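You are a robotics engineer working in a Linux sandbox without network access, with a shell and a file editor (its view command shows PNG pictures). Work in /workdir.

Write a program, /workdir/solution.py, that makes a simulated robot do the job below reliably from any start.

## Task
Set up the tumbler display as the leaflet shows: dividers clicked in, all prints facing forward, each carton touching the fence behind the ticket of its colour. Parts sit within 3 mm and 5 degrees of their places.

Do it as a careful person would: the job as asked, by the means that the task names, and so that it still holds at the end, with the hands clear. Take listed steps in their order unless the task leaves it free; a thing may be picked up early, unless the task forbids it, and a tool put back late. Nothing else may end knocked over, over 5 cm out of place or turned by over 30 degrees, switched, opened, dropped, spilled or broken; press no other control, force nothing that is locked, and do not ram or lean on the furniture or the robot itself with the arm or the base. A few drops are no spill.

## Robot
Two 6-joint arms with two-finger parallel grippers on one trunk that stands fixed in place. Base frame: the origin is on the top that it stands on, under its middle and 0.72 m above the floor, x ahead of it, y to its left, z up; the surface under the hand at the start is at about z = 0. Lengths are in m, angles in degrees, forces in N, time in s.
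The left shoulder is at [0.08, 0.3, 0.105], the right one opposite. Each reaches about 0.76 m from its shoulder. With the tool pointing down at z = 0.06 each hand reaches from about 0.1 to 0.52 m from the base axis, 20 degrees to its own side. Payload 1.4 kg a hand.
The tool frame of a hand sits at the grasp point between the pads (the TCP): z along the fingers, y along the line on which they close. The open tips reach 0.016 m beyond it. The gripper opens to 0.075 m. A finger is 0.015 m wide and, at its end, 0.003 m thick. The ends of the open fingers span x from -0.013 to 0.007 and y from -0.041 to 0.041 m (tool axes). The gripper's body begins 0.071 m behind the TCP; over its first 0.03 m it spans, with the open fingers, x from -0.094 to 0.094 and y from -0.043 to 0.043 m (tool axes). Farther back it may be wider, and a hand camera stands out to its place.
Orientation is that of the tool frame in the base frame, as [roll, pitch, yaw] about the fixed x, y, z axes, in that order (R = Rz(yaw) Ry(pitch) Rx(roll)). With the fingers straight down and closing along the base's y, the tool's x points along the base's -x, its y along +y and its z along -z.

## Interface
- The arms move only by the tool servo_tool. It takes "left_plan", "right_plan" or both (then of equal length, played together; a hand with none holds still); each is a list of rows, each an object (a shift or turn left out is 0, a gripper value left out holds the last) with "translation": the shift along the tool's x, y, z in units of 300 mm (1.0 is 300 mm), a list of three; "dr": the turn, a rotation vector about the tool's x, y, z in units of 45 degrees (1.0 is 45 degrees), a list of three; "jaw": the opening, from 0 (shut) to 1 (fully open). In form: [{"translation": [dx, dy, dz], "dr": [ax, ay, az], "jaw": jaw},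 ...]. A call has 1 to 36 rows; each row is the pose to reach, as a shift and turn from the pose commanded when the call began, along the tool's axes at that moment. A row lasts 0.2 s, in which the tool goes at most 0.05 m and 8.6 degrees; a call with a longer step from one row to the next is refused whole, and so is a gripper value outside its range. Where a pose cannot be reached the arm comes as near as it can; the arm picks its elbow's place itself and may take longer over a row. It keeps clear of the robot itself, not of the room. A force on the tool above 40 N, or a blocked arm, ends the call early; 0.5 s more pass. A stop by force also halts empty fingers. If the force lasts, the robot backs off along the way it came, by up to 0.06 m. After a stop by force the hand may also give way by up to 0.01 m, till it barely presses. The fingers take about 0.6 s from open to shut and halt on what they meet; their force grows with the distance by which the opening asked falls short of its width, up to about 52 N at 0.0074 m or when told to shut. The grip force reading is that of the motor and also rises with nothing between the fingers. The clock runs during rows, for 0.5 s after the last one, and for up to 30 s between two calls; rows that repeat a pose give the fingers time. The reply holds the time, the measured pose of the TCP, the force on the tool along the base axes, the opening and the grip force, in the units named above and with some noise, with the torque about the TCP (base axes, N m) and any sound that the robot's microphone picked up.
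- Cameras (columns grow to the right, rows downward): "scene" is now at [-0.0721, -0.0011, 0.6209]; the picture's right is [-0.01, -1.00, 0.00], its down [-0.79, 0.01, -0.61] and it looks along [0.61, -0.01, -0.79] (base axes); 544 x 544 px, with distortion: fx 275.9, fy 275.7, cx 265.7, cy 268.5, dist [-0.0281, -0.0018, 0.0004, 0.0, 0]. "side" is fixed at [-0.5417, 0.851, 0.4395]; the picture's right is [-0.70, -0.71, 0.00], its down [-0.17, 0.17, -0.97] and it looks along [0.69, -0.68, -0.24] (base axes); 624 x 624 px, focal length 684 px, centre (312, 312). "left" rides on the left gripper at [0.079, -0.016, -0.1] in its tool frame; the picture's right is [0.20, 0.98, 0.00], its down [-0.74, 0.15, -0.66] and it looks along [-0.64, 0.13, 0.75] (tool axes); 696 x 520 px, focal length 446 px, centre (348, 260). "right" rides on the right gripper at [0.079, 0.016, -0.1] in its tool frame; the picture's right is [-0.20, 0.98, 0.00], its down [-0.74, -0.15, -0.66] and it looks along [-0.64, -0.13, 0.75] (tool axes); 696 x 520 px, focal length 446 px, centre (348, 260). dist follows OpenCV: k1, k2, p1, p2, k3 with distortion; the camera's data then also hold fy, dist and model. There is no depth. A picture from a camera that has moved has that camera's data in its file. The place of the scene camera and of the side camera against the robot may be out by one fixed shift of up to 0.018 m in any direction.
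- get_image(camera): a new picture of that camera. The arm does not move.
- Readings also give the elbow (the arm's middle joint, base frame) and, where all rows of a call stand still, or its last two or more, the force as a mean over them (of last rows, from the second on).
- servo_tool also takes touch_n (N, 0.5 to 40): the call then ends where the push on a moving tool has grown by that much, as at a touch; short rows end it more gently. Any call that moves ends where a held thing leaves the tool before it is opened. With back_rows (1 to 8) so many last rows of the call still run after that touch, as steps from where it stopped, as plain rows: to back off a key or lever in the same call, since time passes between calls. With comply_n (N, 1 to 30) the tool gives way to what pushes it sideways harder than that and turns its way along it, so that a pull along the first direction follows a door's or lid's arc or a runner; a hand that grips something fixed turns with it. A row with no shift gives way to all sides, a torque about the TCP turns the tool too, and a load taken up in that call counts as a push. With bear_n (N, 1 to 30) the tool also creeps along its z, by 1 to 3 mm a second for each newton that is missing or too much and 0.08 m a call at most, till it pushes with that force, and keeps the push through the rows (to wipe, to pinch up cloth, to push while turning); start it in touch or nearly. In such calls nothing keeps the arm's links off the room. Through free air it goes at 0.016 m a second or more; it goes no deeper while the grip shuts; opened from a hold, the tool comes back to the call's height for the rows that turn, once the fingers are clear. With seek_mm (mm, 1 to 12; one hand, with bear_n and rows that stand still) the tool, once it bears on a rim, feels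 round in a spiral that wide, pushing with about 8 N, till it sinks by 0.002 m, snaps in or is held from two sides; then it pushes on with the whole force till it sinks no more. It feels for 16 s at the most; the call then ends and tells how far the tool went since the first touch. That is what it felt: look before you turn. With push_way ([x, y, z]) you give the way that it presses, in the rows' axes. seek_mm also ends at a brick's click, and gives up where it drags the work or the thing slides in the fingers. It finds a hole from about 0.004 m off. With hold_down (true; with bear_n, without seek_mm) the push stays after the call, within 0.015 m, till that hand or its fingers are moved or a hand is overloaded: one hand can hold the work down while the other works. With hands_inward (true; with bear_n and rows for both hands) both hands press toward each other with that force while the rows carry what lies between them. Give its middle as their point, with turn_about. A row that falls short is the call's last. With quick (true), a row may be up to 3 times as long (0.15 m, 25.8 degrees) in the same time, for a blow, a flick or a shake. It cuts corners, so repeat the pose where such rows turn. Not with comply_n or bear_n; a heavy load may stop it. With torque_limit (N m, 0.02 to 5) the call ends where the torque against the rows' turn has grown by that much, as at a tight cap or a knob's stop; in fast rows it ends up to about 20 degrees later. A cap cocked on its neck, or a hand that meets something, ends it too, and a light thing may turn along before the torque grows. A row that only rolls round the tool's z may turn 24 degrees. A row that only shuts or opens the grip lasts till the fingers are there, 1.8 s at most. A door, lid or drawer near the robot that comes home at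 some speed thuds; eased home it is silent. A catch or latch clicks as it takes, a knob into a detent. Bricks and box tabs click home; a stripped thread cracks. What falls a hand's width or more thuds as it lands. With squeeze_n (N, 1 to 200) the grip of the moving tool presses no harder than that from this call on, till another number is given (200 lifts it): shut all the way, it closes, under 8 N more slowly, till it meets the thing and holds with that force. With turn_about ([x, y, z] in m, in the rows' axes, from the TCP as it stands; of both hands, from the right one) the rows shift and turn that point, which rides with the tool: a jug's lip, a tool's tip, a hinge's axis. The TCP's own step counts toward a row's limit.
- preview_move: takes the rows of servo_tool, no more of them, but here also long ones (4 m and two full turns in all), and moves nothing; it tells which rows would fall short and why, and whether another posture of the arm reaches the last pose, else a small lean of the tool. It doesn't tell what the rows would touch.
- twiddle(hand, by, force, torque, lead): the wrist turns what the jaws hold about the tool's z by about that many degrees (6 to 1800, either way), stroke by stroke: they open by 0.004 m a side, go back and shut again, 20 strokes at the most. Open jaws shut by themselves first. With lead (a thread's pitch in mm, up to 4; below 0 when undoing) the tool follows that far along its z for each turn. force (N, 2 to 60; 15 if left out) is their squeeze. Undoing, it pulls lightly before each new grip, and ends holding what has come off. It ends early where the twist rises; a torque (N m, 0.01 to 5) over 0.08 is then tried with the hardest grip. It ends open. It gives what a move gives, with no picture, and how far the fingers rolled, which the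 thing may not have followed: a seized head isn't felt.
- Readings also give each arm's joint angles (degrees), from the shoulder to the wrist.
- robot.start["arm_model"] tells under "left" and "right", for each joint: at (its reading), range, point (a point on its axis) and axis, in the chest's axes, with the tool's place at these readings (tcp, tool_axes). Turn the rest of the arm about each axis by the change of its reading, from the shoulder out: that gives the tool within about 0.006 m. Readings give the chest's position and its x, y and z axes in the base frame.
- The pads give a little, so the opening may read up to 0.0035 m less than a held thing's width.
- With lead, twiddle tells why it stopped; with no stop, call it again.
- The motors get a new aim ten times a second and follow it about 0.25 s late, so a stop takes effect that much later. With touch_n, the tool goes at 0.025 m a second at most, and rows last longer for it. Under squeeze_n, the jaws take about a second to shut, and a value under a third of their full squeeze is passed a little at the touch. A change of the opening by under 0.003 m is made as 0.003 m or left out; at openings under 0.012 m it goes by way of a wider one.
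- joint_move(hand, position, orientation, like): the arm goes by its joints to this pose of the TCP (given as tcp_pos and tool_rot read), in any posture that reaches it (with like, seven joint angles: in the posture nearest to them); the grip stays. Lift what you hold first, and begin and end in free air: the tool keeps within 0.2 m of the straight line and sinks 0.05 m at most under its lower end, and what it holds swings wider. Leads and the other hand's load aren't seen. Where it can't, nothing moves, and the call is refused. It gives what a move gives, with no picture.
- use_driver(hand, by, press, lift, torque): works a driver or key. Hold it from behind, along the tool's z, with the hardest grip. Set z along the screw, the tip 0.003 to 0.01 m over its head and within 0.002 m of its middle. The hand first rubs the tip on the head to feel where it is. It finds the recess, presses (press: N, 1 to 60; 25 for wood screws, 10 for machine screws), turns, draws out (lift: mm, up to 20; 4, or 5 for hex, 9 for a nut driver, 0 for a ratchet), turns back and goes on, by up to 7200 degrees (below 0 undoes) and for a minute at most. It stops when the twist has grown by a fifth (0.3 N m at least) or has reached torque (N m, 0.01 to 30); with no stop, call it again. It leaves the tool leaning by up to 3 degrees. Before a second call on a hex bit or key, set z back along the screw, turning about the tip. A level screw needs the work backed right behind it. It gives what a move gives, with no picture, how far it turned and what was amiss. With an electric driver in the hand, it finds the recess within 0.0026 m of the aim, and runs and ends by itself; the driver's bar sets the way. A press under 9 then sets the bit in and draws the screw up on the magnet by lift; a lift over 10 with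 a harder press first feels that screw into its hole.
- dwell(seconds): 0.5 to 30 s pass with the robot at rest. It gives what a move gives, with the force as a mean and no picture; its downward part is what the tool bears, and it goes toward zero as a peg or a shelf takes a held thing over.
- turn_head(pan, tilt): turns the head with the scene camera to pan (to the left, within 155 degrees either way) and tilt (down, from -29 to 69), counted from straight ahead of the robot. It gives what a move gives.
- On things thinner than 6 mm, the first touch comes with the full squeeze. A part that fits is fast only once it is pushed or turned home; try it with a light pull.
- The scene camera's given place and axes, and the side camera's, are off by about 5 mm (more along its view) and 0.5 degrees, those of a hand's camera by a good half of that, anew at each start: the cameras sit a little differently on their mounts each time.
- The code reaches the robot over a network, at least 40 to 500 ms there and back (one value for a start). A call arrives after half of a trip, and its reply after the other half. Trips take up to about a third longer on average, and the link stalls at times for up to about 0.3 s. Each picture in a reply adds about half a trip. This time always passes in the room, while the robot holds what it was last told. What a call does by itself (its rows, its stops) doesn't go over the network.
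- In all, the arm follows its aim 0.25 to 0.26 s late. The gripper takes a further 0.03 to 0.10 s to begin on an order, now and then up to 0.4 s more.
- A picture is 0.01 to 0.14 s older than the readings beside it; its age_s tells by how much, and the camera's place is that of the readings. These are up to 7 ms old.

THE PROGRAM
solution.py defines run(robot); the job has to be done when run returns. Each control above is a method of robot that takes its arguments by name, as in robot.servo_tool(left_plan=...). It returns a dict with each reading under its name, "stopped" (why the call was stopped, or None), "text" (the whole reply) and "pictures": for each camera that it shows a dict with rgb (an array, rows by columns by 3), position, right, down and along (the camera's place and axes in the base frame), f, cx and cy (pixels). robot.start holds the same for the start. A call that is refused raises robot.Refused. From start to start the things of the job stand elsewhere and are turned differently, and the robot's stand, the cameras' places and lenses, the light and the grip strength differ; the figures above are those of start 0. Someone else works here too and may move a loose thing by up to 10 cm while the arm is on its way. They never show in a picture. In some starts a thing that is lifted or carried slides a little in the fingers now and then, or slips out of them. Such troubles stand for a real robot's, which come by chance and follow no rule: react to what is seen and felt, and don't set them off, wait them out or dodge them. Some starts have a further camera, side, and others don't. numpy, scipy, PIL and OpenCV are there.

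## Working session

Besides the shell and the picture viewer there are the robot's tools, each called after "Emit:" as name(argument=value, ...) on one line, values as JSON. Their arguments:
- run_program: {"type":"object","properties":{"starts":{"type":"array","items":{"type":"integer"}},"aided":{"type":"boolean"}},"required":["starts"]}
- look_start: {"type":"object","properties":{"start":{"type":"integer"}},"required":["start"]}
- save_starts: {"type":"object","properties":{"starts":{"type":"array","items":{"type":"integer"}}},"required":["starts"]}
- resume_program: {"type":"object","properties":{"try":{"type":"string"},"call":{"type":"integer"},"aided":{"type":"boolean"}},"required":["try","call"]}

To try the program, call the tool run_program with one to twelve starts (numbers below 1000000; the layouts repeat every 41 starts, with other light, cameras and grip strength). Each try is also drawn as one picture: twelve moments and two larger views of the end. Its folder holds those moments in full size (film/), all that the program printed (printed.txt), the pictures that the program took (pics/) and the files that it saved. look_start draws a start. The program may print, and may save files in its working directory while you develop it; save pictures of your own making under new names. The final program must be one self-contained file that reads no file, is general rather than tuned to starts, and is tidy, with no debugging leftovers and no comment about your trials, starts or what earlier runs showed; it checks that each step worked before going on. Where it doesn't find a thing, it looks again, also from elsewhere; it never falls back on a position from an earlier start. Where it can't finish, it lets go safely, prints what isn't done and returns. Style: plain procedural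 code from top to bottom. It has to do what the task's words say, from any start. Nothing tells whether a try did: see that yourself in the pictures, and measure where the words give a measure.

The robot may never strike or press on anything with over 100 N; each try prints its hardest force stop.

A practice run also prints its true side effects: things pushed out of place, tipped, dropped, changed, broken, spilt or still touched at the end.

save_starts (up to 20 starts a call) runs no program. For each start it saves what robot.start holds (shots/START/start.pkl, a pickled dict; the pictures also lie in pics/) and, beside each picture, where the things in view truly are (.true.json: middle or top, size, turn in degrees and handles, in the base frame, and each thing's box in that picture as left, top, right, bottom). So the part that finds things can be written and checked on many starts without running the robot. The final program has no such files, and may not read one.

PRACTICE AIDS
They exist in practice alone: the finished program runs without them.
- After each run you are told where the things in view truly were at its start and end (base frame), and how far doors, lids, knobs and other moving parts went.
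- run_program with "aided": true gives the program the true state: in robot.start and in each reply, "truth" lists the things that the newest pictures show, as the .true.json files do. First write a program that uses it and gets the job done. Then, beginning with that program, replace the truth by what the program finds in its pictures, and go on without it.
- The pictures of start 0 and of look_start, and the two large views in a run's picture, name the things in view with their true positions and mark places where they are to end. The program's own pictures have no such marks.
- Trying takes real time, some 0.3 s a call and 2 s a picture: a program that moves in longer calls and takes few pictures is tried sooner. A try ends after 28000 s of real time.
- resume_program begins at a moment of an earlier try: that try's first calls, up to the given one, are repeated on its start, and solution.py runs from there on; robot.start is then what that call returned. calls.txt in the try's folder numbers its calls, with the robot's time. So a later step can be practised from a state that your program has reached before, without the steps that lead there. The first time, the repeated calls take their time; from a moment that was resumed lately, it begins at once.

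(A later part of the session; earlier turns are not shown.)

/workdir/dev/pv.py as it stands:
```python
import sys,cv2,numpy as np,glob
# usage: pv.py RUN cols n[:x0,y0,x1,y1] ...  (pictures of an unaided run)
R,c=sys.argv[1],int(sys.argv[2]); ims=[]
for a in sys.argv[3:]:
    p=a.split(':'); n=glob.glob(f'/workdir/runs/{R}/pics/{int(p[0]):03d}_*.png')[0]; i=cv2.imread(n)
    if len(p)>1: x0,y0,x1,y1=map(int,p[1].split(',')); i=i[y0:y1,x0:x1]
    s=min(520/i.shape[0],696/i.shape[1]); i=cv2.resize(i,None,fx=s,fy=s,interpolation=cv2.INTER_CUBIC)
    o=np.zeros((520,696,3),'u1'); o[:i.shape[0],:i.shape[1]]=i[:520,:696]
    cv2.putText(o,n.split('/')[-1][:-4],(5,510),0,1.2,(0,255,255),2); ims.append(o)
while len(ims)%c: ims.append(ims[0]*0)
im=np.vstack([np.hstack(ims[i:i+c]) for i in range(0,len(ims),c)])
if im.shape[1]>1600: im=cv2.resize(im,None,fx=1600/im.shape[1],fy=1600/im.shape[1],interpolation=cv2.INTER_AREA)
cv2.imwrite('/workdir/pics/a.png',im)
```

```bash
cd /workdir; cat src/h_parts.py; sed -n 1,25p src/g_grasps.py
```

```text
# ---------------------------------------------------------------- taking and setting the parts
# The thing 'place' is where the held part is to go: on the deck, or back in its rack.

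GENTLE = 9


def lose(name):
    THINGS[name]['lost'] = True
    raise Trouble(f'the {name} is not where it was')


def lies(name):
    return THINGS[name]['on'] is None and pose_of(name)[2, 2] < 0.5


def upright(name):
    """A thing's pose, but for the lean of a small plate in its slot: closing fingers take that out."""
    T = pose_of(name)
    return T if name == 'header' or lies(name) else place(*T[:2, 3], yaw_of(T), T[2, 3])


def close_on(hand, name, chosen, thickness):
    """Comes up to a thing, looking as it goes, and grips it with the chosen grasp. Gives that grasp's pose."""
    kind, base = THINGS[name]['kind'], THINGS[name]['on']
    grasp, _, away = (part[chosen] for part in GRASPS[kind])
    opening = HANDLING[kind]['opening']
    if kind == 'ticket' and off_base(hand, upright(name) @ grasp, opening) < 0.003:
        opening = NARROW
    approach(hand, upright(name) @ grasp @ away, name, opening)
    doubt(name, IN_SLOT if base else ON_TABLE)
    for ahead in (0.5, 0):
        if name not in look([hand], *[base] * bool(base), name) and (ahead or not base):
            lose(name)
        ARMS[hand]['away'] = shift(*away[:3, 3] * (1 - ahead))
        goals = [spare_base(hand, upright(name) @ grasp @ shift(*away[:3, 3] * (ahead + k)), opening)
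                 for k in (0.4, 0.2, 0)]
        stop = glide(hand, goals)
        if stop == SHORT:
            take_aim(hand)
        if stop and (stop != SHORT or not near(pose_of(hand), goals[-1], 0.005)):
            raise Trouble(f'the hand met something on its way to the {name}')
    stop = all(grip(hand, 0, GENTLE if kind == 'carton' else 200) for _ in range(2))
    DEV.say('  gripped', ARMS[hand]['width'], f(inv(pose_of(name) @ grasp) @ pose_of(hand)))  #D
    if stop or not max(EMPTY, thickness - 0.0035) < ARMS[hand]['width'] < thickness + 0.002:
        grip(hand, opening)
        lose(name)
    return grasp


def let_go(hand, opening):
    """Opens the fingers and draws the hand back the way it came."""
    grip(hand, opening)
    away, ARMS[hand]['away'] = ARMS[hand]['away'], None
    glide(hand, [pose_of(hand) @ away])


def in_lane(name):
    """Tells whether this is a carton that is down in its lane."""
    if name not in CARTONS:
        return False
    miss = twist(inv(pose_of('deck') @ homes('carton', LANES[THINGS[name]['colour']])[0]) @ pose_of(name))
    return (np.abs(miss) < (0.01, 0.05, 0.03, 0.25, 0.25, 0.25)).all()


def take(hand, name, chosen):
    """Takes a part with this grasp and lifts it out."""
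    kind = THINGS[name]['kind']
    THINGS[name]['tried'][HANDS.index(hand), 0, chosen] += 0.15 * (kind != 'carton' or in_lane(name))
    grasp = close_on(hand, name, chosen, SIZE[kind][1] * MM)
    start = upright(name)
    lift = 0.006 if in_lane(name) else HANDLING[kind]['lift'] + (THINGS[name]['on'] == 'deck') * 0.02
    x, _, z, _, pitch, _ = twist(inv(grasp) @ inv(start) @ pose_of(hand))
    held = grasp @ shift(x, 0, z) @ turn(1, pitch)
    seat = (THINGS[name]['on'], THINGS[name]['at']) if THINGS[name]['on'] and kind != 'carton' else None
    set_thing(name, hand, inv(held), [0] * 6, retries=0, seat=seat)
    if glide(hand, [spare_base(hand, shift(z=lift) @ start @ held, ARMS[hand]['width'])]):
        raise Trouble(f'the {name} did not come out')
    slid(name, (2.5, 0.3, 2.5, 0.5, 2, 0.5))
    look([hand], name)


def tool_for(name, T):
    """The tool's pose with a held part at the pose T against its place."""
    return pose_of('place') @ T @ inv(THINGS[name]['at'])


def put(hand, name, stages, end=0, step=0.003):
    """Takes a held part through stages against its place: a pose each, and the force (N)
    with which the middle or an end of its foot is to push there."""
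    foot, stages = pose_of('place') @ shift(end * HANDLING[THINGS[name]['kind']]['foot'] / 2), stages[:1] + stages
    pushes = [push(force, foot) for _, force in stages]
    stop = glide(hand, [tool_for(name, T) for T, _ in stages], step, pushes, angle=1.2)
    if stop:
        raise Trouble(f'with the {name}: {stop}')


def offset(name, end=0):
    """Where the middle or an end of a part's foot is against its place, and how it is turned."""
    corner = shift(end * HANDLING[THINGS[name]['kind']]['foot'] / 2)
    return twist(inv(pose_of('place') @ corner) @ pose_of(name) @ corner)


def measure(eyes, name, end=0):
    """Looks at a part and at what it is to go into, and gives its offset. A carton in its lane can do without
    being seen: there it is set by feel, and checked once the hand is off it."""
    base = THINGS['place']['on']
    if THINGS[name]['on'] in HANDS:
        slid(name, IN_HAND)
    found = look(eyes, base, name)
    for thing in (base, name):
        if thing not in found and thing not in look({*eyes, 'scene'}, thing) and not in_lane(name):
            lose(thing)
    DEV.say('  offset', f(offset(name, end)), 'sd', f(np.sqrt(np.diag(doubt_between(name, base, pose_of(name))))), [ARMS[h]['force'] for h in HANDS if riders_of(h)])  #D
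    DEV.check(name)  #D
    return offset(name, end)


def observe(hand, name):
    """Brings the other hand to where it sees a held part at its place. Gives the cameras to look with."""
    watching = watch(other(hand), name, THINGS['place']['on'])
    return [other(hand)] * watching + [hand] + ['scene'] * (name == 'header' or not watching)


def feel(hand, name, end, pose_for, at, way, mark, most, load=0.0, peck=0.0):
    """Slides a corner of a held part from a point along a way, bearing down with a load (N), until it has passed
    a mark on that way or holds against the most push. Gives where it got to, and whether it was held. With a
    peck (N) the corner is pressed down wherever it catches, and counts as held only if it then sinks."""
    way, force = np.array(way), 0.0
    if peck:
        put(hand, name, [(pose_for(at), (0, 0, -peck))], end)
    start = now = offset(name, end)[:3]
    for _ in range(36):
        here = at + way * ((now - at) @ way)
        put(hand, name, [(pose_for(here + 0.0015 * way), force * way - (0, 0, load))], end)
        before, now = now, offset(name, end)[:3]
        gone = (now - before) @ way
        DEV.trail.append(np.r_[now / MM, force])  #D
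        if peck and (now[2] < max(start[2], before[2] - 0.0006) or force > 1.2):
            here = at + way * ((now - at) @ way - 0.0005 * force)
            put(hand, name, [(pose_for(here), -0.4 * way - (0, 0, peck))], end)
            DEV.trail.append(np.r_[offset(name, end)[:3] / MM, -peck])  #D
            if offset(name, end)[2] < start[2] - 0.0017:
                DEV.felt(way, start, True)  #D
                return offset(name, end)[:3], True
        force = max(0.0, force + 0.5 * (gone < 0.0007) - 0.4 * (gone > 0.0025))
        if force > most or now @ way > mark:
            break
    DEV.felt(way, start, force > most and not peck)  #D
    return now, force > most and not peck


def bearable(name, end):
    """The pushes (N) along a held plate and down that a corner of its foot takes without its turning in the fingers."""
    x, _, z = inv(THINGS[name]['at'])[:3, 3]
    lever = abs(end * HANDLING[THINGS[name]['kind']]['foot'] / 2 - x)
    return np.clip(0.22 / z, 1.4, 2.4), np.clip(0.25 / lever, 2, 3.5)


def find_slot(hand, name):
    """Lowers one corner of a held plate beside its slot, and feels for the slot and then for its end.
    The place is moved to where it was felt. Gives that end and the side that the plate leans to."""
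    kind, goal, rim = THINGS[name]['kind'], THINGS['place']['at'], THINGS['place']['depth']
    ways = [(end, side) for end in (-1, 1) for side in (-1, 1) if kind != 'ticket' or side < 0]
    q = ik(hand, np.array([[tool_for(name, entering(kind, *way, (0, 0, z))) for way in ways]
                           for z in (rim + 0.02, rim - 0.005)]))
    room = np.minimum(clearance(hand, q, hand_balls(hand, 0.004), obstacles()) / MM, slack(q)).min(0)
    liking = [2 * bearable(name, end)[1] + 2 * end * goal[1, 0] - 3 * side * goal[1, 1] * (kind == 'fence')
              for end, side in ways]
    end, side = ways[(np.minimum(room, 12) + liking - 20 * (room < 0)).argmax()]
    DEV.say('  ways', g(room), end, side, g(bearable(name, end)))  #D
    pose_for, inset = partial(entering, kind, end, side), 0.005 - 0.002 * (end * goal[1, 0] < -0.5)
    along, down = bearable(name, end)
    approach(hand, tool_for(name, pose_for((-end * inset, -side * 0.003, rim + 0.03))), 'place')
    eyes = observe(hand, name)
    for back in (0.0035, 0.005, 0.0025, 0.0065):
        measure(eyes, name, end)
        at = np.array([-end * inset, -side * back, rim + 0.007])
        glide(hand, [tool_for(name, pose_for(at + (0, 0, z))) for z in (0.006, 0.003)], 0.005)
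        measure(eyes, name, end)
        corner = pose_of('place') @ shift(end * HANDLING[kind]['foot'] / 2)
        settle(hand, tool_for(name, pose_for(at)), corner[:3, 3] + (0, 0, at[2]))
        top, rests = feel(hand, name, end, pose_for, at, (0, 0, -1), 0.006 - rim, 1.4)
        at[2] = top[2] - 0.001
        now, sunk = feel(hand, name, end, pose_for, at, (0, side, 0), 0.005, 3.4, 1.3, down) if rests else (top, False)
        if sunk and abs(now[1]) < 0.0045:
            at[1:] = now[1], top[2] - HANDLING[kind]['deep']
            now, stops = feel(hand, name, end, pose_for, at, (end, 0, 0), 0.009, along, 0.8)
            put(hand, name, [(pose_for((now[0], *at[1:])), (0, 0, -1.5))], end)
            now = offset(name, end)[:3]
            DEV.say('  felt', f(now - (0, 0, rim)), 'top', f(top - (0, 0, rim)), stops)  #D
            if stops and now[2] < top[2] - 0.0012:
                THINGS['place']['at'] = goal @ shift(end * max(end * now[0] - 0.0008, -0.0025), now[1], top[2] - rim)
                return end, side
        glide(hand, [shift(z=rim + 0.014 - offset(name, end)[2]) @ pose_of(hand)], 0.005)
    raise Trouble(f'the {name} does not find its slot')


def check_seat(name, margins=0):
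    """Takes a close look at a part that was set in, and more while it seems off. Tells whether it sits right, with
    these margins (mm and degrees). A carton is judged by the middle one of the looks, and less strictly each time."""
    kind, thing, misses = THINGS[name]['kind'], THINGS[name], []
    limits = (np.array(HANDLING[kind]['within']) + 0.3 * thing.get('seatings', 0) - margins) * np.repeat([MM, DEG], 3)
    facing, sizes, looks = FACE_ON, (1, 0.7, 3, 3.5, 1.5, 0.4), 2
    if kind == 'carton':
        facing, sizes, looks = ANYHOW, (3, 7, 0.5, 0.5, 0.5, 3), 3
    set_thing('place', thing['on'], thing['home'], [0] * 6)
    thing['at'] = thing['home']
    for hand in best_eyes(name, facing) * looks:
        set_thing(name, thing['on'], thing['home'], sizes)
        if inspect(name, [hand], facing):
            DEV.say('  seat', name, f(offset(name)))  #D
            DEV.check(name)  #D
            misses.append(offset(name))
            right = (np.abs(np.median(misses, 0) if kind == 'carton' else misses[-1]) <= limits).all()
            if right or len(misses) == looks:
                return right
    return False if misses else lose(name)


def release(hand, name, margins=0):
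    """Lets a part go in its place and checks that it sits there."""
    set_thing(name, THINGS['place']['on'], THINGS[name]['home'], IN_SLOT)
    let_go(hand, HANDLING[THINGS[name]['kind']]['loose'])
    if not check_seat(name, margins):
        raise Trouble(f'the {name} does not sit right')


def insert(hand, name):
    """Sets a held plate into its slot and presses it home; a divider must click."""
    kind, rim = THINGS[name]['kind'], THINGS['place']['depth']
    ARMS[hand]['heard'] = ''
    end, side = find_slot(hand, name)
    force = (end * 0.8 * bearable(name, end)[0], 0, -1.5)
    levelling = [(entering(kind, end, side, (end * 0.001, 0, rim - deep), tilt, lean), force)
                 for deep, tilt, lean in ((0.006, 1, 1), (0.006, 1, 0), (0.008, 0, 0))]
    put(hand, name, levelling + [(np.eye(4), (0, 0, -2))], end)
    DEV.say('  level', f(offset(name)))  #D
    if max(offset(name, end)[2] for end in (-1, 1)) > rim - 0.001:
        raise Trouble(f'the {name} sticks on the rim of its slot')
    clicks, before = kind == 'divider' and THINGS['place']['on'] == 'deck', 2
    for force in (12, 18, 24, 30, 35) if clicks else (4, 7, 11):
        put(hand, name, [(np.eye(4), (0, 0, -before)), (np.eye(4), (0, 0, -force))])
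        DEV.say('  press', force, f(offset(name)), ARMS[hand]['force'], [x for x in ARMS[hand]['heard'].splitlines() if 'heard' in x])  #D
        before, home = force, 'snap' in ARMS[hand]['heard'] if clicks else offset(name)[2] < 0.001
        if home:
            break
    put(hand, name, [(np.eye(4), (0, 0, -force)) for force in (before, 1, 0)], step=0.006)
    if not home and (clicks or offset(name)[2] > rim / 2):
        raise Trouble(f'the {name} does not go home')
    release(hand, name)


def top_of(hand, name):
    """How far forward the top of a seated plate leans in the play of its slot, as a hand's camera sees it;
    NaN if it doesn't."""
    thing = THINGS[name]
    set_thing(name, thing['on'], thing['home'], (0.7, 0.4, 0.4, 4.2, 0.3, 0.3))
    found = name in look([hand], thing['on'], name)
    top = inv(thing['home']) @ thing['at'] @ shift(z=SIZE[thing['kind']][2] * MM)
    DEV.say('  lean', name, found, g(-top[1, 3] / MM), ARMS[hand]['width'])  #D
    DEV.check(name)  #D
    return -top[1, 3] if found else np.nan


def leans(name):
    """Looks along a seated plate from two places. Tells whether it leans by nearly all of its play; for the fence,
    which the cartons back, only forward counts."""
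    tops = []
    for hand in np.repeat(best_eyes(name, EDGE_ON), 2):
        if len(tops) < 2:
            park(other(hand))
            top = top_of(hand, name) if watch(hand, name, THINGS[name]['on'], facing=EDGE_ON) else np.nan
            tops += [] if np.isnan(top) else [top]
    top = sum(tops) / max(1, len(tops))
    return top > 0.0012 if name == 'fence' else abs(top) > 0.002


def tip_ticket(hand, name, guide):
    """Rocks a ticket between the opened fingers, so that it drops home, and leans it back as far as it goes.
    Then the hand stands still and the fingers close by small steps, until the ticket is just past upright.
    That draws its foot to the middle of the slot, where it can't lean far to either side."""
    ARMS[hand]['away'] = inv(guide) @ shift(z=0.03) @ guide
    swinging = shift(z=-0.096 - carry(guide, spots((-13, 7), [0], [16]))[:, 2].min()) @ guide
    for _ in range(5):
        for opening, y in ((0.013, 2.5), (0.013, -2.5), (0.013, 7), (0.013, 2.5), (0.024, -3.5)):
            if abs(ARMS[hand]['width'] - opening) > 0.002:
                grip(hand, opening)
            glide(hand, [pose_of('place') @ shift(z=0.125) @ turn(0, y / 96) @ swinging], 0.002)
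        start = top_of(hand, name)
        if np.isnan(start):
            continue
        for opening in np.arange(23, 5, -1) * MM:
            grip(hand, opening + 0.0042)
            grip(hand, opening)
            if top_of(hand, name) - start > 0.0037:
                break
        grip(hand, max(0.02, opening + 0.0042))
        if 0.0035 < top_of(hand, name) - start < 0.0049:
            break
    let_go(hand, ARMS[hand]['width'])


def nudge_plate(name):
    """Brings a hand to a plate that leans, and stands it up: a ticket between the opened fingers, the fence
    with the shut ones from the front, each time a little farther. Tells whether a hand gets there."""
    thing = THINGS[name]
    guides, dislike, opening = NUDGES[thing['kind']]
    tools = pose_of('place') @ guides
    eases = np.array([ease(hand, np.stack([tools, shift(z=0.03) @ tools]), opening, obstacles(name)) for hand in HANDS])
    if eases.max() <= 0:
        return False
    idle = np.c_[[parked(hand) for hand in HANDS]]
    liking = eases - 0.5 * dislike + RANDOM.uniform(0, 0.15, eases.shape) - 0.2 * idle
    k, chosen = np.unravel_index(np.where(eases > 0, liking, -9).argmax(), eases.shape)
    hand, guide = HANDS[k], guides[chosen]
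    DEV.say('NUDGE', name, hand, f(guide), eases.max())  #D
    park(other(hand))
    approach(hand, pose_of('place') @ shift(z=0.03) @ guide, name, opening)
    ARMS[hand]['away'] = inv(guide) @ shift(0, -0.012 * (name == 'fence'), 0.03) @ guide
    advance = [(0, 0.0055 + 0.0015 * thing['nudges'], 0)] * (name == 'fence')
    for at in [(0, 0, 0.016), (0, 0, 0)] + advance:
        look([hand], thing['on'], name)
        goal = pose_of('place') @ shift(*at) @ guide
        settle(hand, goal, (goal @ shift(z=0.016))[:3, 3])
    thing['nudges'] += 1
    if name == 'fence':
        DEV.check(name)  #D
        let_go(hand, 0)
    else:
        tip_ticket(hand, name, guide)
    return True


def straighten(name):
    """Nudges a seated plate for as long as it leans in its slot, three times at the most. The fence is nudged once
    in any case, for the cartons leave it leaning forward."""
    thing = THINGS[name]
    while not check_seat(name) or name == 'fence' and not thing['nudges'] or leans(name):
        if thing['nudges'] >= 3 or not nudge_plate(name):
            print(f'The {name} may lean in its slot.')
            return


def insert_ticket(hand, name):
    """Puts a ticket's foot into its slot, then stands it up with the opened fingers, so that it drops home."""
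    rim = THINGS['place']['depth']
    end, side = find_slot(hand, name)
    put(hand, name, [(entering('ticket', end, side, (end * 0.001, 0, rim - 0.004), tilt), (end * 1.5, 0, -1.5))
                     for tilt in (1, 0, 0)], end)
    DEV.say('  level', f(offset(name)))  #D
    if max(offset(name, end)[2] for end in (-1, 1)) > rim - 0.0008:
        raise Trouble(f'the {name} sticks on the rim of its slot')
    put(hand, name, [(inv(pose_of('place')) @ pose_of(name), (0, 0, 0))])
    guide = TICKET_GUIDE @ inv(THINGS[name]['at'])
    set_thing(name, THINGS['place']['on'], THINGS[name]['home'], IN_SLOT)
    grip(hand, 0.008)
    tip_ticket(hand, name, guide)
    if not check_seat(name):
        straighten(name)
# ---------------------------------------------------------------- choosing grasps

# The steps of the leaflet: each part with its place along the deck, in mm.
LANES = {'yellow': -66, 'pink': 0, 'blue': 66}
STEPS = ([('header', 0)] + [('divider', x) for x in (-99, -33, 33, 99)] + [('fence', 0)]
         + [(kind, x) for kind in ('carton', 'ticket') for x in LANES.values()])
# For each kind of thing, in m and degrees: the opening to come with and to let go with, how far the hand stands
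# back, how far it lifts, the length of the foot, its depth in the deck, the tilt and lean to go in with and how
# deep, by how many mm and degrees it may seem off its place in the end, and the opening to pinch its edges.
HANDLING = {
    'header': dict(opening=0.03, loose=0.016, back=0.06, lift=0.027, foot=0.21, depth=0.031, tilt=4.5, lean=5,
                   deep=0.006, within=(3, 3, 4, 5, 2, 3)),
    'divider': dict(opening=0.022, loose=0.014, back=0.045, lift=0.035, foot=0.08, depth=0.01, tilt=6, lean=7,
                    deep=0.006, within=(4, 4, 5, 7, 5, 5), wide=0.072),
    'fence': dict(opening=0.022, loose=0.012, back=0.04, lift=0.035, foot=0.21, depth=0.011, tilt=5, lean=5,
                  deep=0.006, within=(3, 3, 4, 9, 2, 3), wide=0.052),
    'ticket': dict(opening=0.02, loose=0.012, back=0.035, lift=0.035, foot=0.048, depth=0.011, tilt=7, lean=17,
                   deep=0.003, within=(3, 3, 4, 9, 5, 5), wide=0.062),
    'carton': dict(opening=0.075, loose=0.07, back=0.06, lift=0.03, foot=0.056, depth=0.0, tilt=9, lean=2.5,
                   within=(2.7, 1.5, 3, 5, 5, 4)),
    'deck': dict(opening=0.036, loose=0.03, back=0.04, lift=0.0)}
PRESS = {'divider': 26}
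NARROW = 0.009
```

Emit:
run_program(starts=[3042])

```text
start 3042: the program ran to its end; ended at 2074 s after 1284 calls; force stops 0; side effects: none; picture: runs/075_start3042/film.png
truly, at the start (base frame, m): display deck middle [0.305, -0.028, 0.019], turned 160.0 degrees; front fence middle [0.438, 0.3, 0.023], turned -90.0 degrees; header board middle [0.484, 0.3, 0.1], turned -90.0 degrees; little tumbler carton middle [0.488, -0.201, 0.063], turned 90.0 degrees; yellow price ticket middle [0.27, -0.28, 0.024], turned -90.0 degrees; little tumbler carton middle [0.484, -0.361, 0.063], turned -28.0 degrees; pink price ticket middle [0.27, -0.342, 0.024], turned -90.0 degrees; little tumbler carton middle [0.366, -0.226, 0.063], turned 62.0 degrees; blue price ticket middle [0.27, -0.218, 0.024], turned -90.0 degrees; lane divider middle [0.31, 0.33, 0.034], turned -90.0 degrees; lane divider middle [0.31, 0.29, 0.034], turned -90.0 degrees; lane divider middle [0.31, 0.25, 0.034], turned -90.0 degrees; lane divider middle [0.31, 0.21, 0.034], turned -90.0 degrees; leaflet middle [0.643, -0.085, 0.133], turned -93.0 degrees
truly, at the end (base frame, m): display deck middle [0.351, 0.017, 0.019], turned -123.0 degrees; front fence middle [0.307, 0.045, 0.025], turned 57.0 degrees; header board middle [0.413, -0.023, 0.102], turned -123.0 degrees; little tumbler carton middle [0.368, 0.085, 0.081], turned -123.0 degrees; yellow price ticket middle [0.324, 0.114, 0.026], turned -123.0 degrees; little tumbler carton middle [0.332, 0.03, 0.081], turned -123.0 degrees; pink price ticket middle [0.287, 0.058, 0.026], turned -123.0 degrees; little tumbler carton middle [0.295, -0.027, 0.081], turned -123.0 degrees; blue price ticket middle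 [0.252, 0.003, 0.026], turned -123.0 degrees; lane divider middle [0.304, -0.07, 0.036], turned -123.0 degrees; lane divider middle [0.34, -0.015, 0.036], turned -123.0 degrees; lane divider middle [0.376, 0.041, 0.036], turned -123.0 degrees; lane divider middle [0.411, 0.096, 0.036], turned -122.0 degrees
Trouble: the pink carton does not sit right
The display is set up.
```

```bash
cd /workdir; cmp solution.py solution_run074.py; grep -n -A3 '^DECK_SLOTS\|^SIZE' src/b_shapes.py; python3 dev/chk.py <<'E'
3042; D 351 17 19 -123; f 307 45 25 57; h 413 -23 102 -123; c 368 85 81 -123; y 324 114 26 -123; c 332 30 81 -123; p 287 58 26 -123; c 295 -27 81 -123; b 252 3 26 -123; d 304 -70 36 -123; d 340 -15 36 -123; d 376 41 36 -123; d 411 96 36 -122
E
```

```text
4:SIZE = {'deck': (250, 172, 18), 'header': (210, 4, 190), 'divider': (108, 4, 56), 'fence': (210, 3, 36),
5-        'ticket': (48, 3, 38), 'carton': (56, 56, 125)}
6-RIDGE = ((224, 12, 38), (0, 72, 0))
7-# Slots in the deck: middle, length along x and y, and height of the rim.
8:DECK_SLOTS = ([(0, 72, 211.4, 5.2, 38), (0, -52, 211.6, 4.2, 18)]
9-              + [(x, 8, 5.2, 81.2, 18) for x in (-99, -33, 33, 99)] + [(x, -75, 49.3, 4.2, 18) for x in (-66, 0, 66)])
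10-
11-
3042 12 parts; worst 1.8 mm 1 deg | h(-0.1,1.8,0) c(1.4,-0.6,0)
```

Emit:
run_program(starts=[3043,3044,3045,3046])

```text
start 3043: the program ran to its end; ended at 1601 s after 1160 calls; force stops 0; side effects: none; picture: runs/076_start3043/film.png
truly, at the start (base frame, m): display deck middle [0.303, 0.016, 0.019], turned -5.0 degrees; front fence middle [0.438, 0.3, 0.023], turned -90.0 degrees; header board middle [0.484, 0.3, 0.1], turned -90.0 degrees; little tumbler carton middle [0.522, -0.225, 0.063], turned 61.0 degrees; yellow price ticket middle [0.27, -0.28, 0.024], turned -90.0 degrees; little tumbler carton middle [0.495, -0.328, 0.063], turned 158.0 degrees; pink price ticket middle [0.27, -0.342, 0.024], turned -90.0 degrees; little tumbler carton middle [0.399, -0.132, 0.063], turned 96.0 degrees; blue price ticket middle [0.27, -0.218, 0.024], turned -90.0 degrees; lane divider middle [0.31, 0.33, 0.034], turned -90.0 degrees; lane divider middle [0.31, 0.29, 0.034], turned -90.0 degrees; lane divider middle [0.31, 0.25, 0.034], turned -90.0 degrees; lane divider middle [0.31, 0.21, 0.034], turned -90.0 degrees; leaflet middle [0.698, -0.189, 0.133], turned -86.0 degrees
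truly, at the end (base frame, m): display deck middle [0.255, 0.058, 0.019], turned -44.0 degrees; front fence middle [0.218, 0.021, 0.025], turned -44.0 degrees; header board middle [0.306, 0.112, 0.102], turned -44.0 degrees; little tumbler carton middle [0.192, 0.087, 0.081], turned -44.0 degrees; yellow price ticket middle [0.156, 0.05, 0.026], turned -44.0 degrees; little tumbler carton middle [0.24, 0.041, 0.081], turned -44.0 degrees; pink price ticket middle [0.202, 0.004, 0.026], turned -44.0 degrees; little tumbler carton middle [0.286, -0.003, 0.081], turned -44.0 degrees; blue price ticket middle [0.25, -0.042, 0.026], turned -44.0 degrees; lane divider middle [0.332, -0.005, 0.036], turned 136.0 degrees; lane divider middle [0.284, 0.041, 0.036], turned 136.0 degrees; lane divider middle [0.189, 0.133, 0.036], turned -44.0 degrees; lane divider middle [0.237, 0.087, 0.036], turned -44.0 degrees
Trouble: the yellow carton slipped out of the fingers
The display is set up.

start 3044: the program ran to its end; ended at 1710 s after 1320 calls; force stops 0; side effects: none; picture: runs/076_start3044/film.png
truly, at the start (base frame, m): display deck middle [0.333, 0.018, 0.019], turned 13.0 degrees; front fence middle [0.438, 0.3, 0.023], turned -90.0 degrees; header board middle [0.484, 0.3, 0.1], turned -90.0 degrees; little tumbler carton middle [0.483, -0.327, 0.063], turned 82.0 degrees; yellow price ticket middle [0.27, -0.28, 0.024], turned -90.0 degrees; little tumbler carton middle [0.362, -0.322, 0.063], turned 30.0 degrees; pink price ticket middle [0.27, -0.342, 0.024], turned -90.0 degrees; little tumbler carton middle [0.438, -0.145, 0.063], turned 80.0 degrees; blue price ticket middle [0.27, -0.218, 0.024], turned -90.0 degrees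; lane divider middle [0.31, 0.33, 0.034], turned -90.0 degrees; lane divider middle [0.31, 0.29, 0.034], turned -90.0 degrees; lane divider middle [0.31, 0.25, 0.034], turned -90.0 degrees; lane divider middle [0.31, 0.21, 0.034], turned -90.0 degrees; leaflet middle [0.687, -0.019, 0.133], turned -87.0 degrees
truly, at the end (base frame, m): display deck middle [0.294, 0.027, 0.019], turned -101.0 degrees; front fence middle [0.243, 0.037, 0.025], turned -101.0 degrees; header board middle [0.366, 0.013, 0.102], turned -101.0 degrees; little tumbler carton middle [0.284, 0.097, 0.081], turned -101.0 degrees; yellow price ticket middle [0.233, 0.106, 0.026], turned -101.0 degrees; little tumbler carton middle [0.272, 0.03, 0.081], turned -101.0 degrees; pink price ticket middle [0.22, 0.042, 0.026], turned -101.0 degrees; little tumbler carton middle [0.259, -0.034, 0.081], turned -101.0 degrees; blue price ticket middle [0.208, -0.024, 0.026], turned -101.0 degrees; lane divider middle [0.283, -0.072, 0.036], turned -101.0 degrees; lane divider middle [0.296, -0.007, 0.036], turned -101.0 degrees; lane divider middle [0.308, 0.058, 0.036], turned -101.0 degrees; lane divider middle [0.321, 0.122, 0.036], turned -101.0 degrees
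The display is set up.

start 3045: the program ran to its end; ended at 1626 s after 1164 calls; force stops 0; side effects: none; picture: runs/076_start3045/film.png
truly, at the start (base frame, m): display deck middle [0.384, -0.189, 0.019], turned 76.0 degrees; front fence middle [0.388, 0.15, 0.023], turned -90.0 degrees; header board middle [0.434, 0.15, 0.1], turned -90.0 degrees; little tumbler carton middle [0.447, -0.457, 0.063], turned 52.0 degrees; yellow price ticket middle [0.22, -0.43, 0.024], turned -90.0 degrees; little tumbler carton middle [0.317, -0.475, 0.063], turned 80.0 degrees; pink price ticket middle [0.22, -0.492, 0.024], turned -90.0 degrees; little tumbler carton middle [0.281, -0.394, 0.063], turned -97.0 degrees; blue price ticket middle [0.22, -0.368, 0.024], turned -90.0 degrees; lane divider middle [0.26, 0.18, 0.034], turned -90.0 degrees; lane divider middle [0.26, 0.14, 0.034], turned -90.0 degrees; lane divider middle [0.26, 0.1, 0.034], turned -90.0 degrees; lane divider middle [0.26, 0.06, 0.034], turned -90.0 degrees; tumbler shipping case middle [0.65, 0.36, 0.068], turned -87.0 degrees
truly, at the end (base frame, m): display deck middle [0.374, -0.149, 0.019], turned 6.0 degrees; front fence middle [0.379, -0.202, 0.025], turned -174.0 degrees; header board middle [0.368, -0.076, 0.102], turned 6.0 degrees; little tumbler carton middle [0.312, -0.177, 0.081], turned 6.0 degrees; yellow price ticket middle [0.316, -0.231, 0.026], turned 6.0 degrees; little tumbler carton middle [0.375, -0.172, 0.081], turned 6.0 degrees; pink price ticket middle [0.382, -0.225, 0.026], turned 6.0 degrees; little tumbler carton middle [0.442, -0.165, 0.081], turned 6.0 degrees; blue price ticket middle [0.447, -0.218, 0.026], turned 6.0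 degrees; lane divider middle [0.472, -0.132, 0.036], turned 6.0 degrees; lane divider middle [0.407, -0.138, 0.036], turned 6.0 degrees; lane divider middle [0.275, -0.151, 0.036], turned 5.0 degrees; lane divider middle [0.341, -0.144, 0.036], turned 5.0 degrees
The display is set up.

start 3046: the program ran to its end; ended at 1482 s after 1072 calls; force stops 2, the hardest at 40 N; side effects: none; picture: runs/076_start3046/film.png
truly, at the start (base frame, m): display deck middle [0.361, 0.043, 0.019], turned 140.0 degrees; front fence middle [0.593, 0.185, 0.023], turned -135.0 degrees; header board middle [0.625, 0.153, 0.1], turned -135.0 degrees; little tumbler carton middle [0.101, -0.142, 0.063], turned 40.0 degrees; yellow price ticket middle [0.064, -0.106, 0.024], turned -135.0 degrees; little tumbler carton middle [0.223, -0.243, 0.063], turned 79.0 degrees; pink price ticket middle [0.02, -0.15, 0.024], turned -135.0 degrees; little tumbler carton middle [0.247, -0.062, 0.063], turned 79.0 degrees; blue price ticket middle [0.107, -0.062, 0.024], turned -135.0 degrees; lane divider middle [0.523, 0.297, 0.034], turned -135.0 degrees; lane divider middle [0.495, 0.269, 0.034], turned -135.0 degrees; lane divider middle [0.467, 0.24, 0.034], turned -135.0 degrees; lane divider middle [0.438, 0.212, 0.034], turned -135.0 degrees; leaflet middle [0.461, -0.291, 0.133], turned -128.0 degrees
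truly, at the end (base frame, m): display deck middle [0.29, 0.157, 0.019], turned -70.0 degrees; front fence middle [0.241, 0.14, 0.025], turned -70.0 degrees; header board middle [0.359, 0.182, 0.102], turned -70.0 degrees; little tumbler carton middle [0.247, 0.21, 0.081], turned -70.0 degrees; yellow price ticket middle [0.064, -0.106, 0.024], turned -135.0 degrees; little tumbler carton middle [0.27, 0.149, 0.081], turned -70.0 degrees; pink price ticket middle [0.02, -0.15, 0.024], turned -135.0 degrees; little tumbler carton middle [0.292, 0.088, 0.081], turned -70.0 degrees; blue price ticket middle [0.107, -0.062, 0.024], turned -135.0 degrees; lane divider middle [0.308, 0.129, 0.036], turned -70.0 degrees; lane divider middle [0.286, 0.191, 0.036], turned -70.0 degrees; lane divider middle [0.263, 0.253, 0.036], turned -70.0 degrees; lane divider middle [0.331, 0.066, 0.036], turned -70.0 degrees
Trouble: the deck is not where it was
Trouble: the tickets are not where they seemed to be
Trouble: the tickets are not where they seemed to be
Trouble: the tickets are not where they seemed to be
Trouble: the tickets are not where they seemed to be
Trouble: the tickets are not where they seemed to be
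Trouble: the tickets are not where they seemed to be
Trouble: the tickets are not where they seemed to be
Trouble: the tickets are not where they seemed to be
Not done: the ticket at -66 mm, the ticket at 0 mm, the ticket at 66 mm (the tickets are not where they seemed to be).
```

```bash
cd /workdir; python3 dev/chk.py <<'E'
3043; D 255 58 19 -44; f 218 21 25 -44; h 306 112 102 -44; c 192 87 81 -44; y 156 50 26 -44; c 240 41 81 -44; p 202 4 26 -44; c 286 -3 81 -44; b 250 -42 26 -44; d 332 -5 36 136; d 284 41 36 136; d 189 133 36 -44; d 237 87 36 -44
3044; D 294 27 19 -101; f 243 37 25 -101; h 366 13 102 -101; c 284 97 81 -101; y 233 106 26 -101; c 272 30 81 -101; p 220 42 26 -101; c 259 -34 81 -101; b 208 -24 26 -101; d 283 -72 36 -101; d 296 -7 36 -101; d 308 58 36 -101; d 321 122 36 -101
3045; D 374 -149 19 6; f 379 -202 25 -174; h 368 -76 102 6; c 312 -177 81 6; y 316 -231 26 6; c 375 -172 81 6; p 382 -225 26 6; c 442 -165 81 6; b 447 -218 26 6; d 472 -132 36 6; d 407 -138 36 6; d 275 -151 36 5; d 341 -144 36 5
E
python3 dev/front.py 075_start3042:351,17,-123 076_start3043:255,58,-44 076_start3044:294,27,-101 076_start3045:374,-149,6; cp pics/a.png pics/b.png; ls runs/076_start3046/pics | grep png | sort -n | awk -F_ '$1<70 || $1>830' | tr '\n' ' '
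```

```text
3043 12 parts; worst 2.5 mm 0 deg | h(-1.0,2.3,0)
3044 12 parts; worst 1.3 mm 0 deg | 
3045 12 parts; worst 1.7 mm 1 deg | h(1.2,1.2,0) c(1.6,0.7,0) p(0.5,-1.4,0)
000_left.png 000_right.png 000_scene.png 000_side.png 002_left.png 005_right.png 006_scene.png 009_left.png 013_right.png 017_left.png 018_left.png 020_left.png 025_right.png 026_right.png 028_right.png 029_right.png 031_right.png 032_right.png 035_right.png 036_right.png 038_right.png 039_right.png 042_right.png 043_right.png 045_right.png 046_right.png 047_scene.png 053_left.png 055_left.png 057_left.png 062_scene.png 063_left.png 065_scene.png 066_left.png 068_scene.png 069_left.png 834_left.png 836_left.png 837_scene.png 842_left.png 843_scene.png 847_right.png 849_right.png 851_right.png 855_right.png 857_right.png 861_left.png 862_right.png 864_left.png 865_right.png 875_left.png 876_right.png 898_left.png 899_right.png 904_left.png 905_scene.png 907_left.png 910_left.png 912_left.png 915_left.png 918_left.png 925_left.png 927_left.png 929_left.png 931_left.png 933_left.png 935_left.png 936_scene.png 940_right.png 941_right.png 943_right.png 944_right.png 946_right.png 947_right.png 949_right.png 950_right.png 952_right.png 953_right.png 955_right.png 956_right.png 958_scene.png 959_scene.png 960_scene.png 962_right.png 963_right.png 965_right.png 966_right.png 968_right.png 969_right.png 971_right.png 972_right.png 974_right.png 975_right.png 977_right.png 978_right.png 980_scene.png 981_scene.png 982_scene.png 984_right.png 985_right.png 987_right.png 988_right.png 990_right.png 991_right.png 993_right.png 994_right.png 996_right.png 997_right.png 999_right.png 1000_right.png 1002_scene.png 1003_scene.png 1004_scene.png 1006_right.png 1007_right.png 1009_right.png 1010_right.png 1012_right.png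 1013_right.png 1015_right.png 1016_right.png 1018_right.png 1019_right.png 1021_right.png 1022_right.png 1024_scene.png 1025_scene.png 1026_scene.png 1028_right.png 1029_right.png 1031_right.png 1032_right.png 1034_right.png 1035_right.png 1037_right.png 1038_right.png 1040_right.png 1041_right.png 1043_right.png 1044_right.png 1046_scene.png 1047_scene.png 1048_scene.png 1050_right.png 1051_right.png 1053_right.png 1054_right.png 1056_right.png 1057_right.png 1059_right.png 1060_right.png 1062_right.png 1063_right.png 1065_right.png 1066_right.png 1068_scene.png 1069_scene.png 1070_scene.png 1072_right.png 1073_right.png 1075_right.png 1076_right.png 1078_right.png 1079_right.png 1081_right.png 1082_right.png 1084_right.png 1085_right.png 1087_right.png 1088_right.png 1090_scene.png 1091_scene.png 1092_scene.png 1094_right.png 1095_right.png 1097_right.png 1098_right.png 1100_right.png 1101_right.png 1103_right.png 1104_right.png 1106_right.png 1107_right.png 1109_right.png 1110_right.png 
```

View /workdir/pics/b.png

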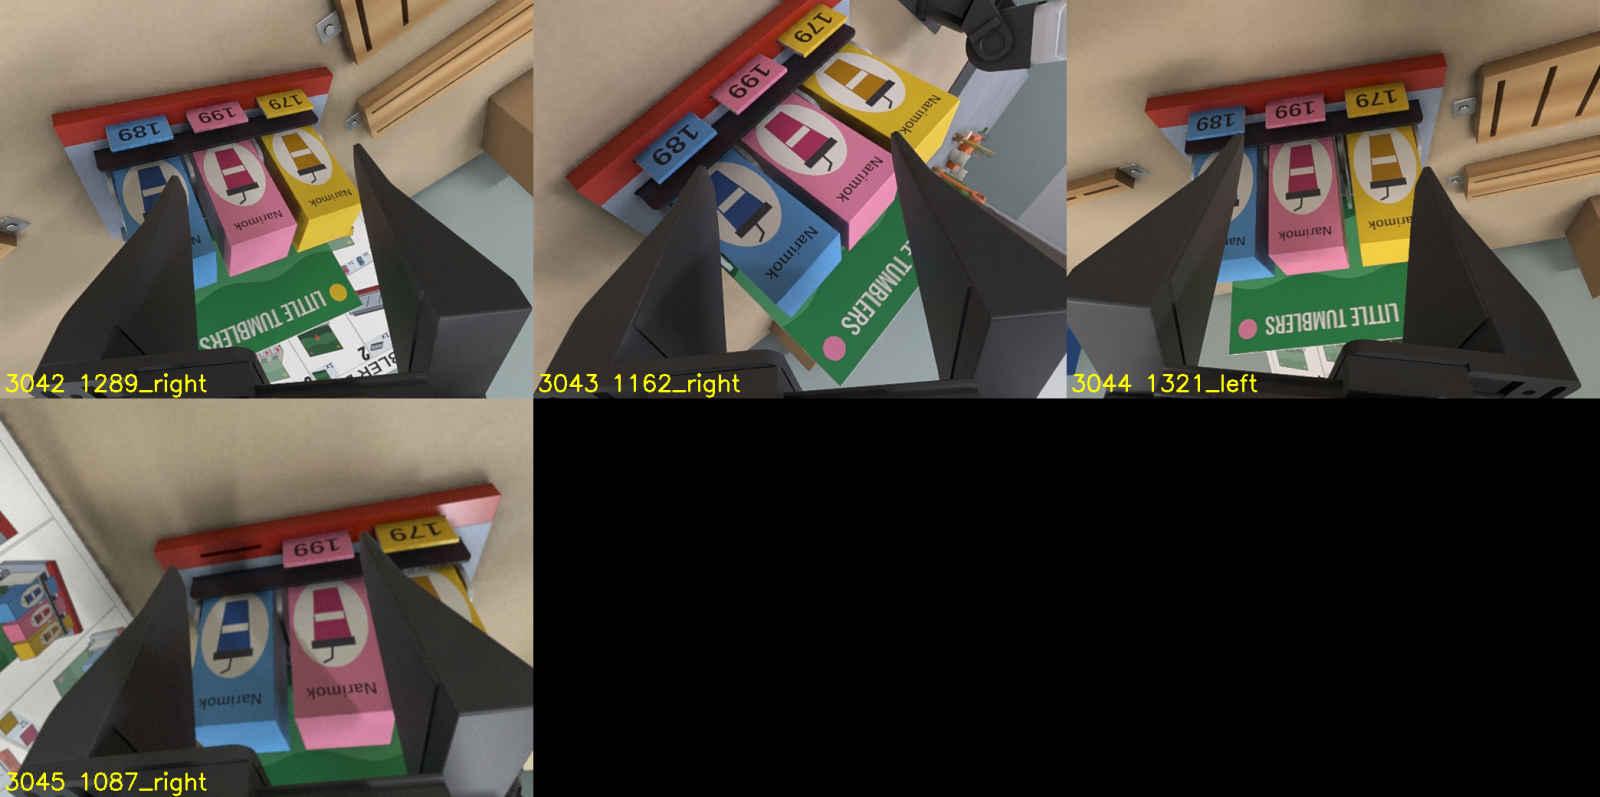

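View /workdir/runs/076_start3046/film.png

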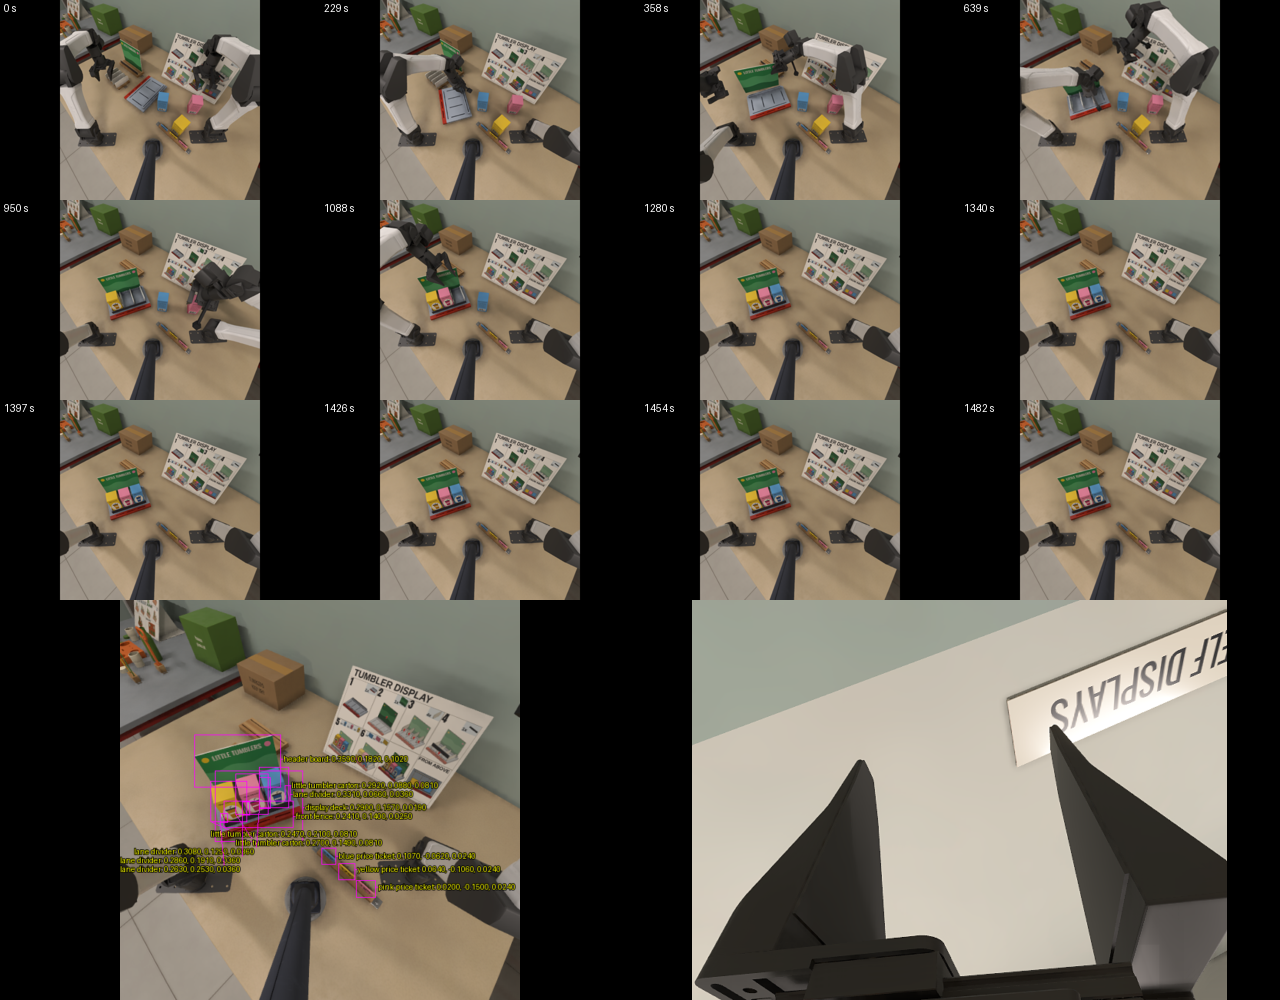

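```bash
cd /workdir; python3 dev/pv.py 076_start3046 3 26 29 36 941 944 947 958:280,270,440,420 963 969; ls -d runs/*start{12,53,94,135,258,217,3005,299} 2>/dev/null
```

```text
runs/003_start12
runs/024_start53
runs/031_start258
runs/053_start3005
runs/054_start3005
runs/055_start3005
runs/056_start3005
```

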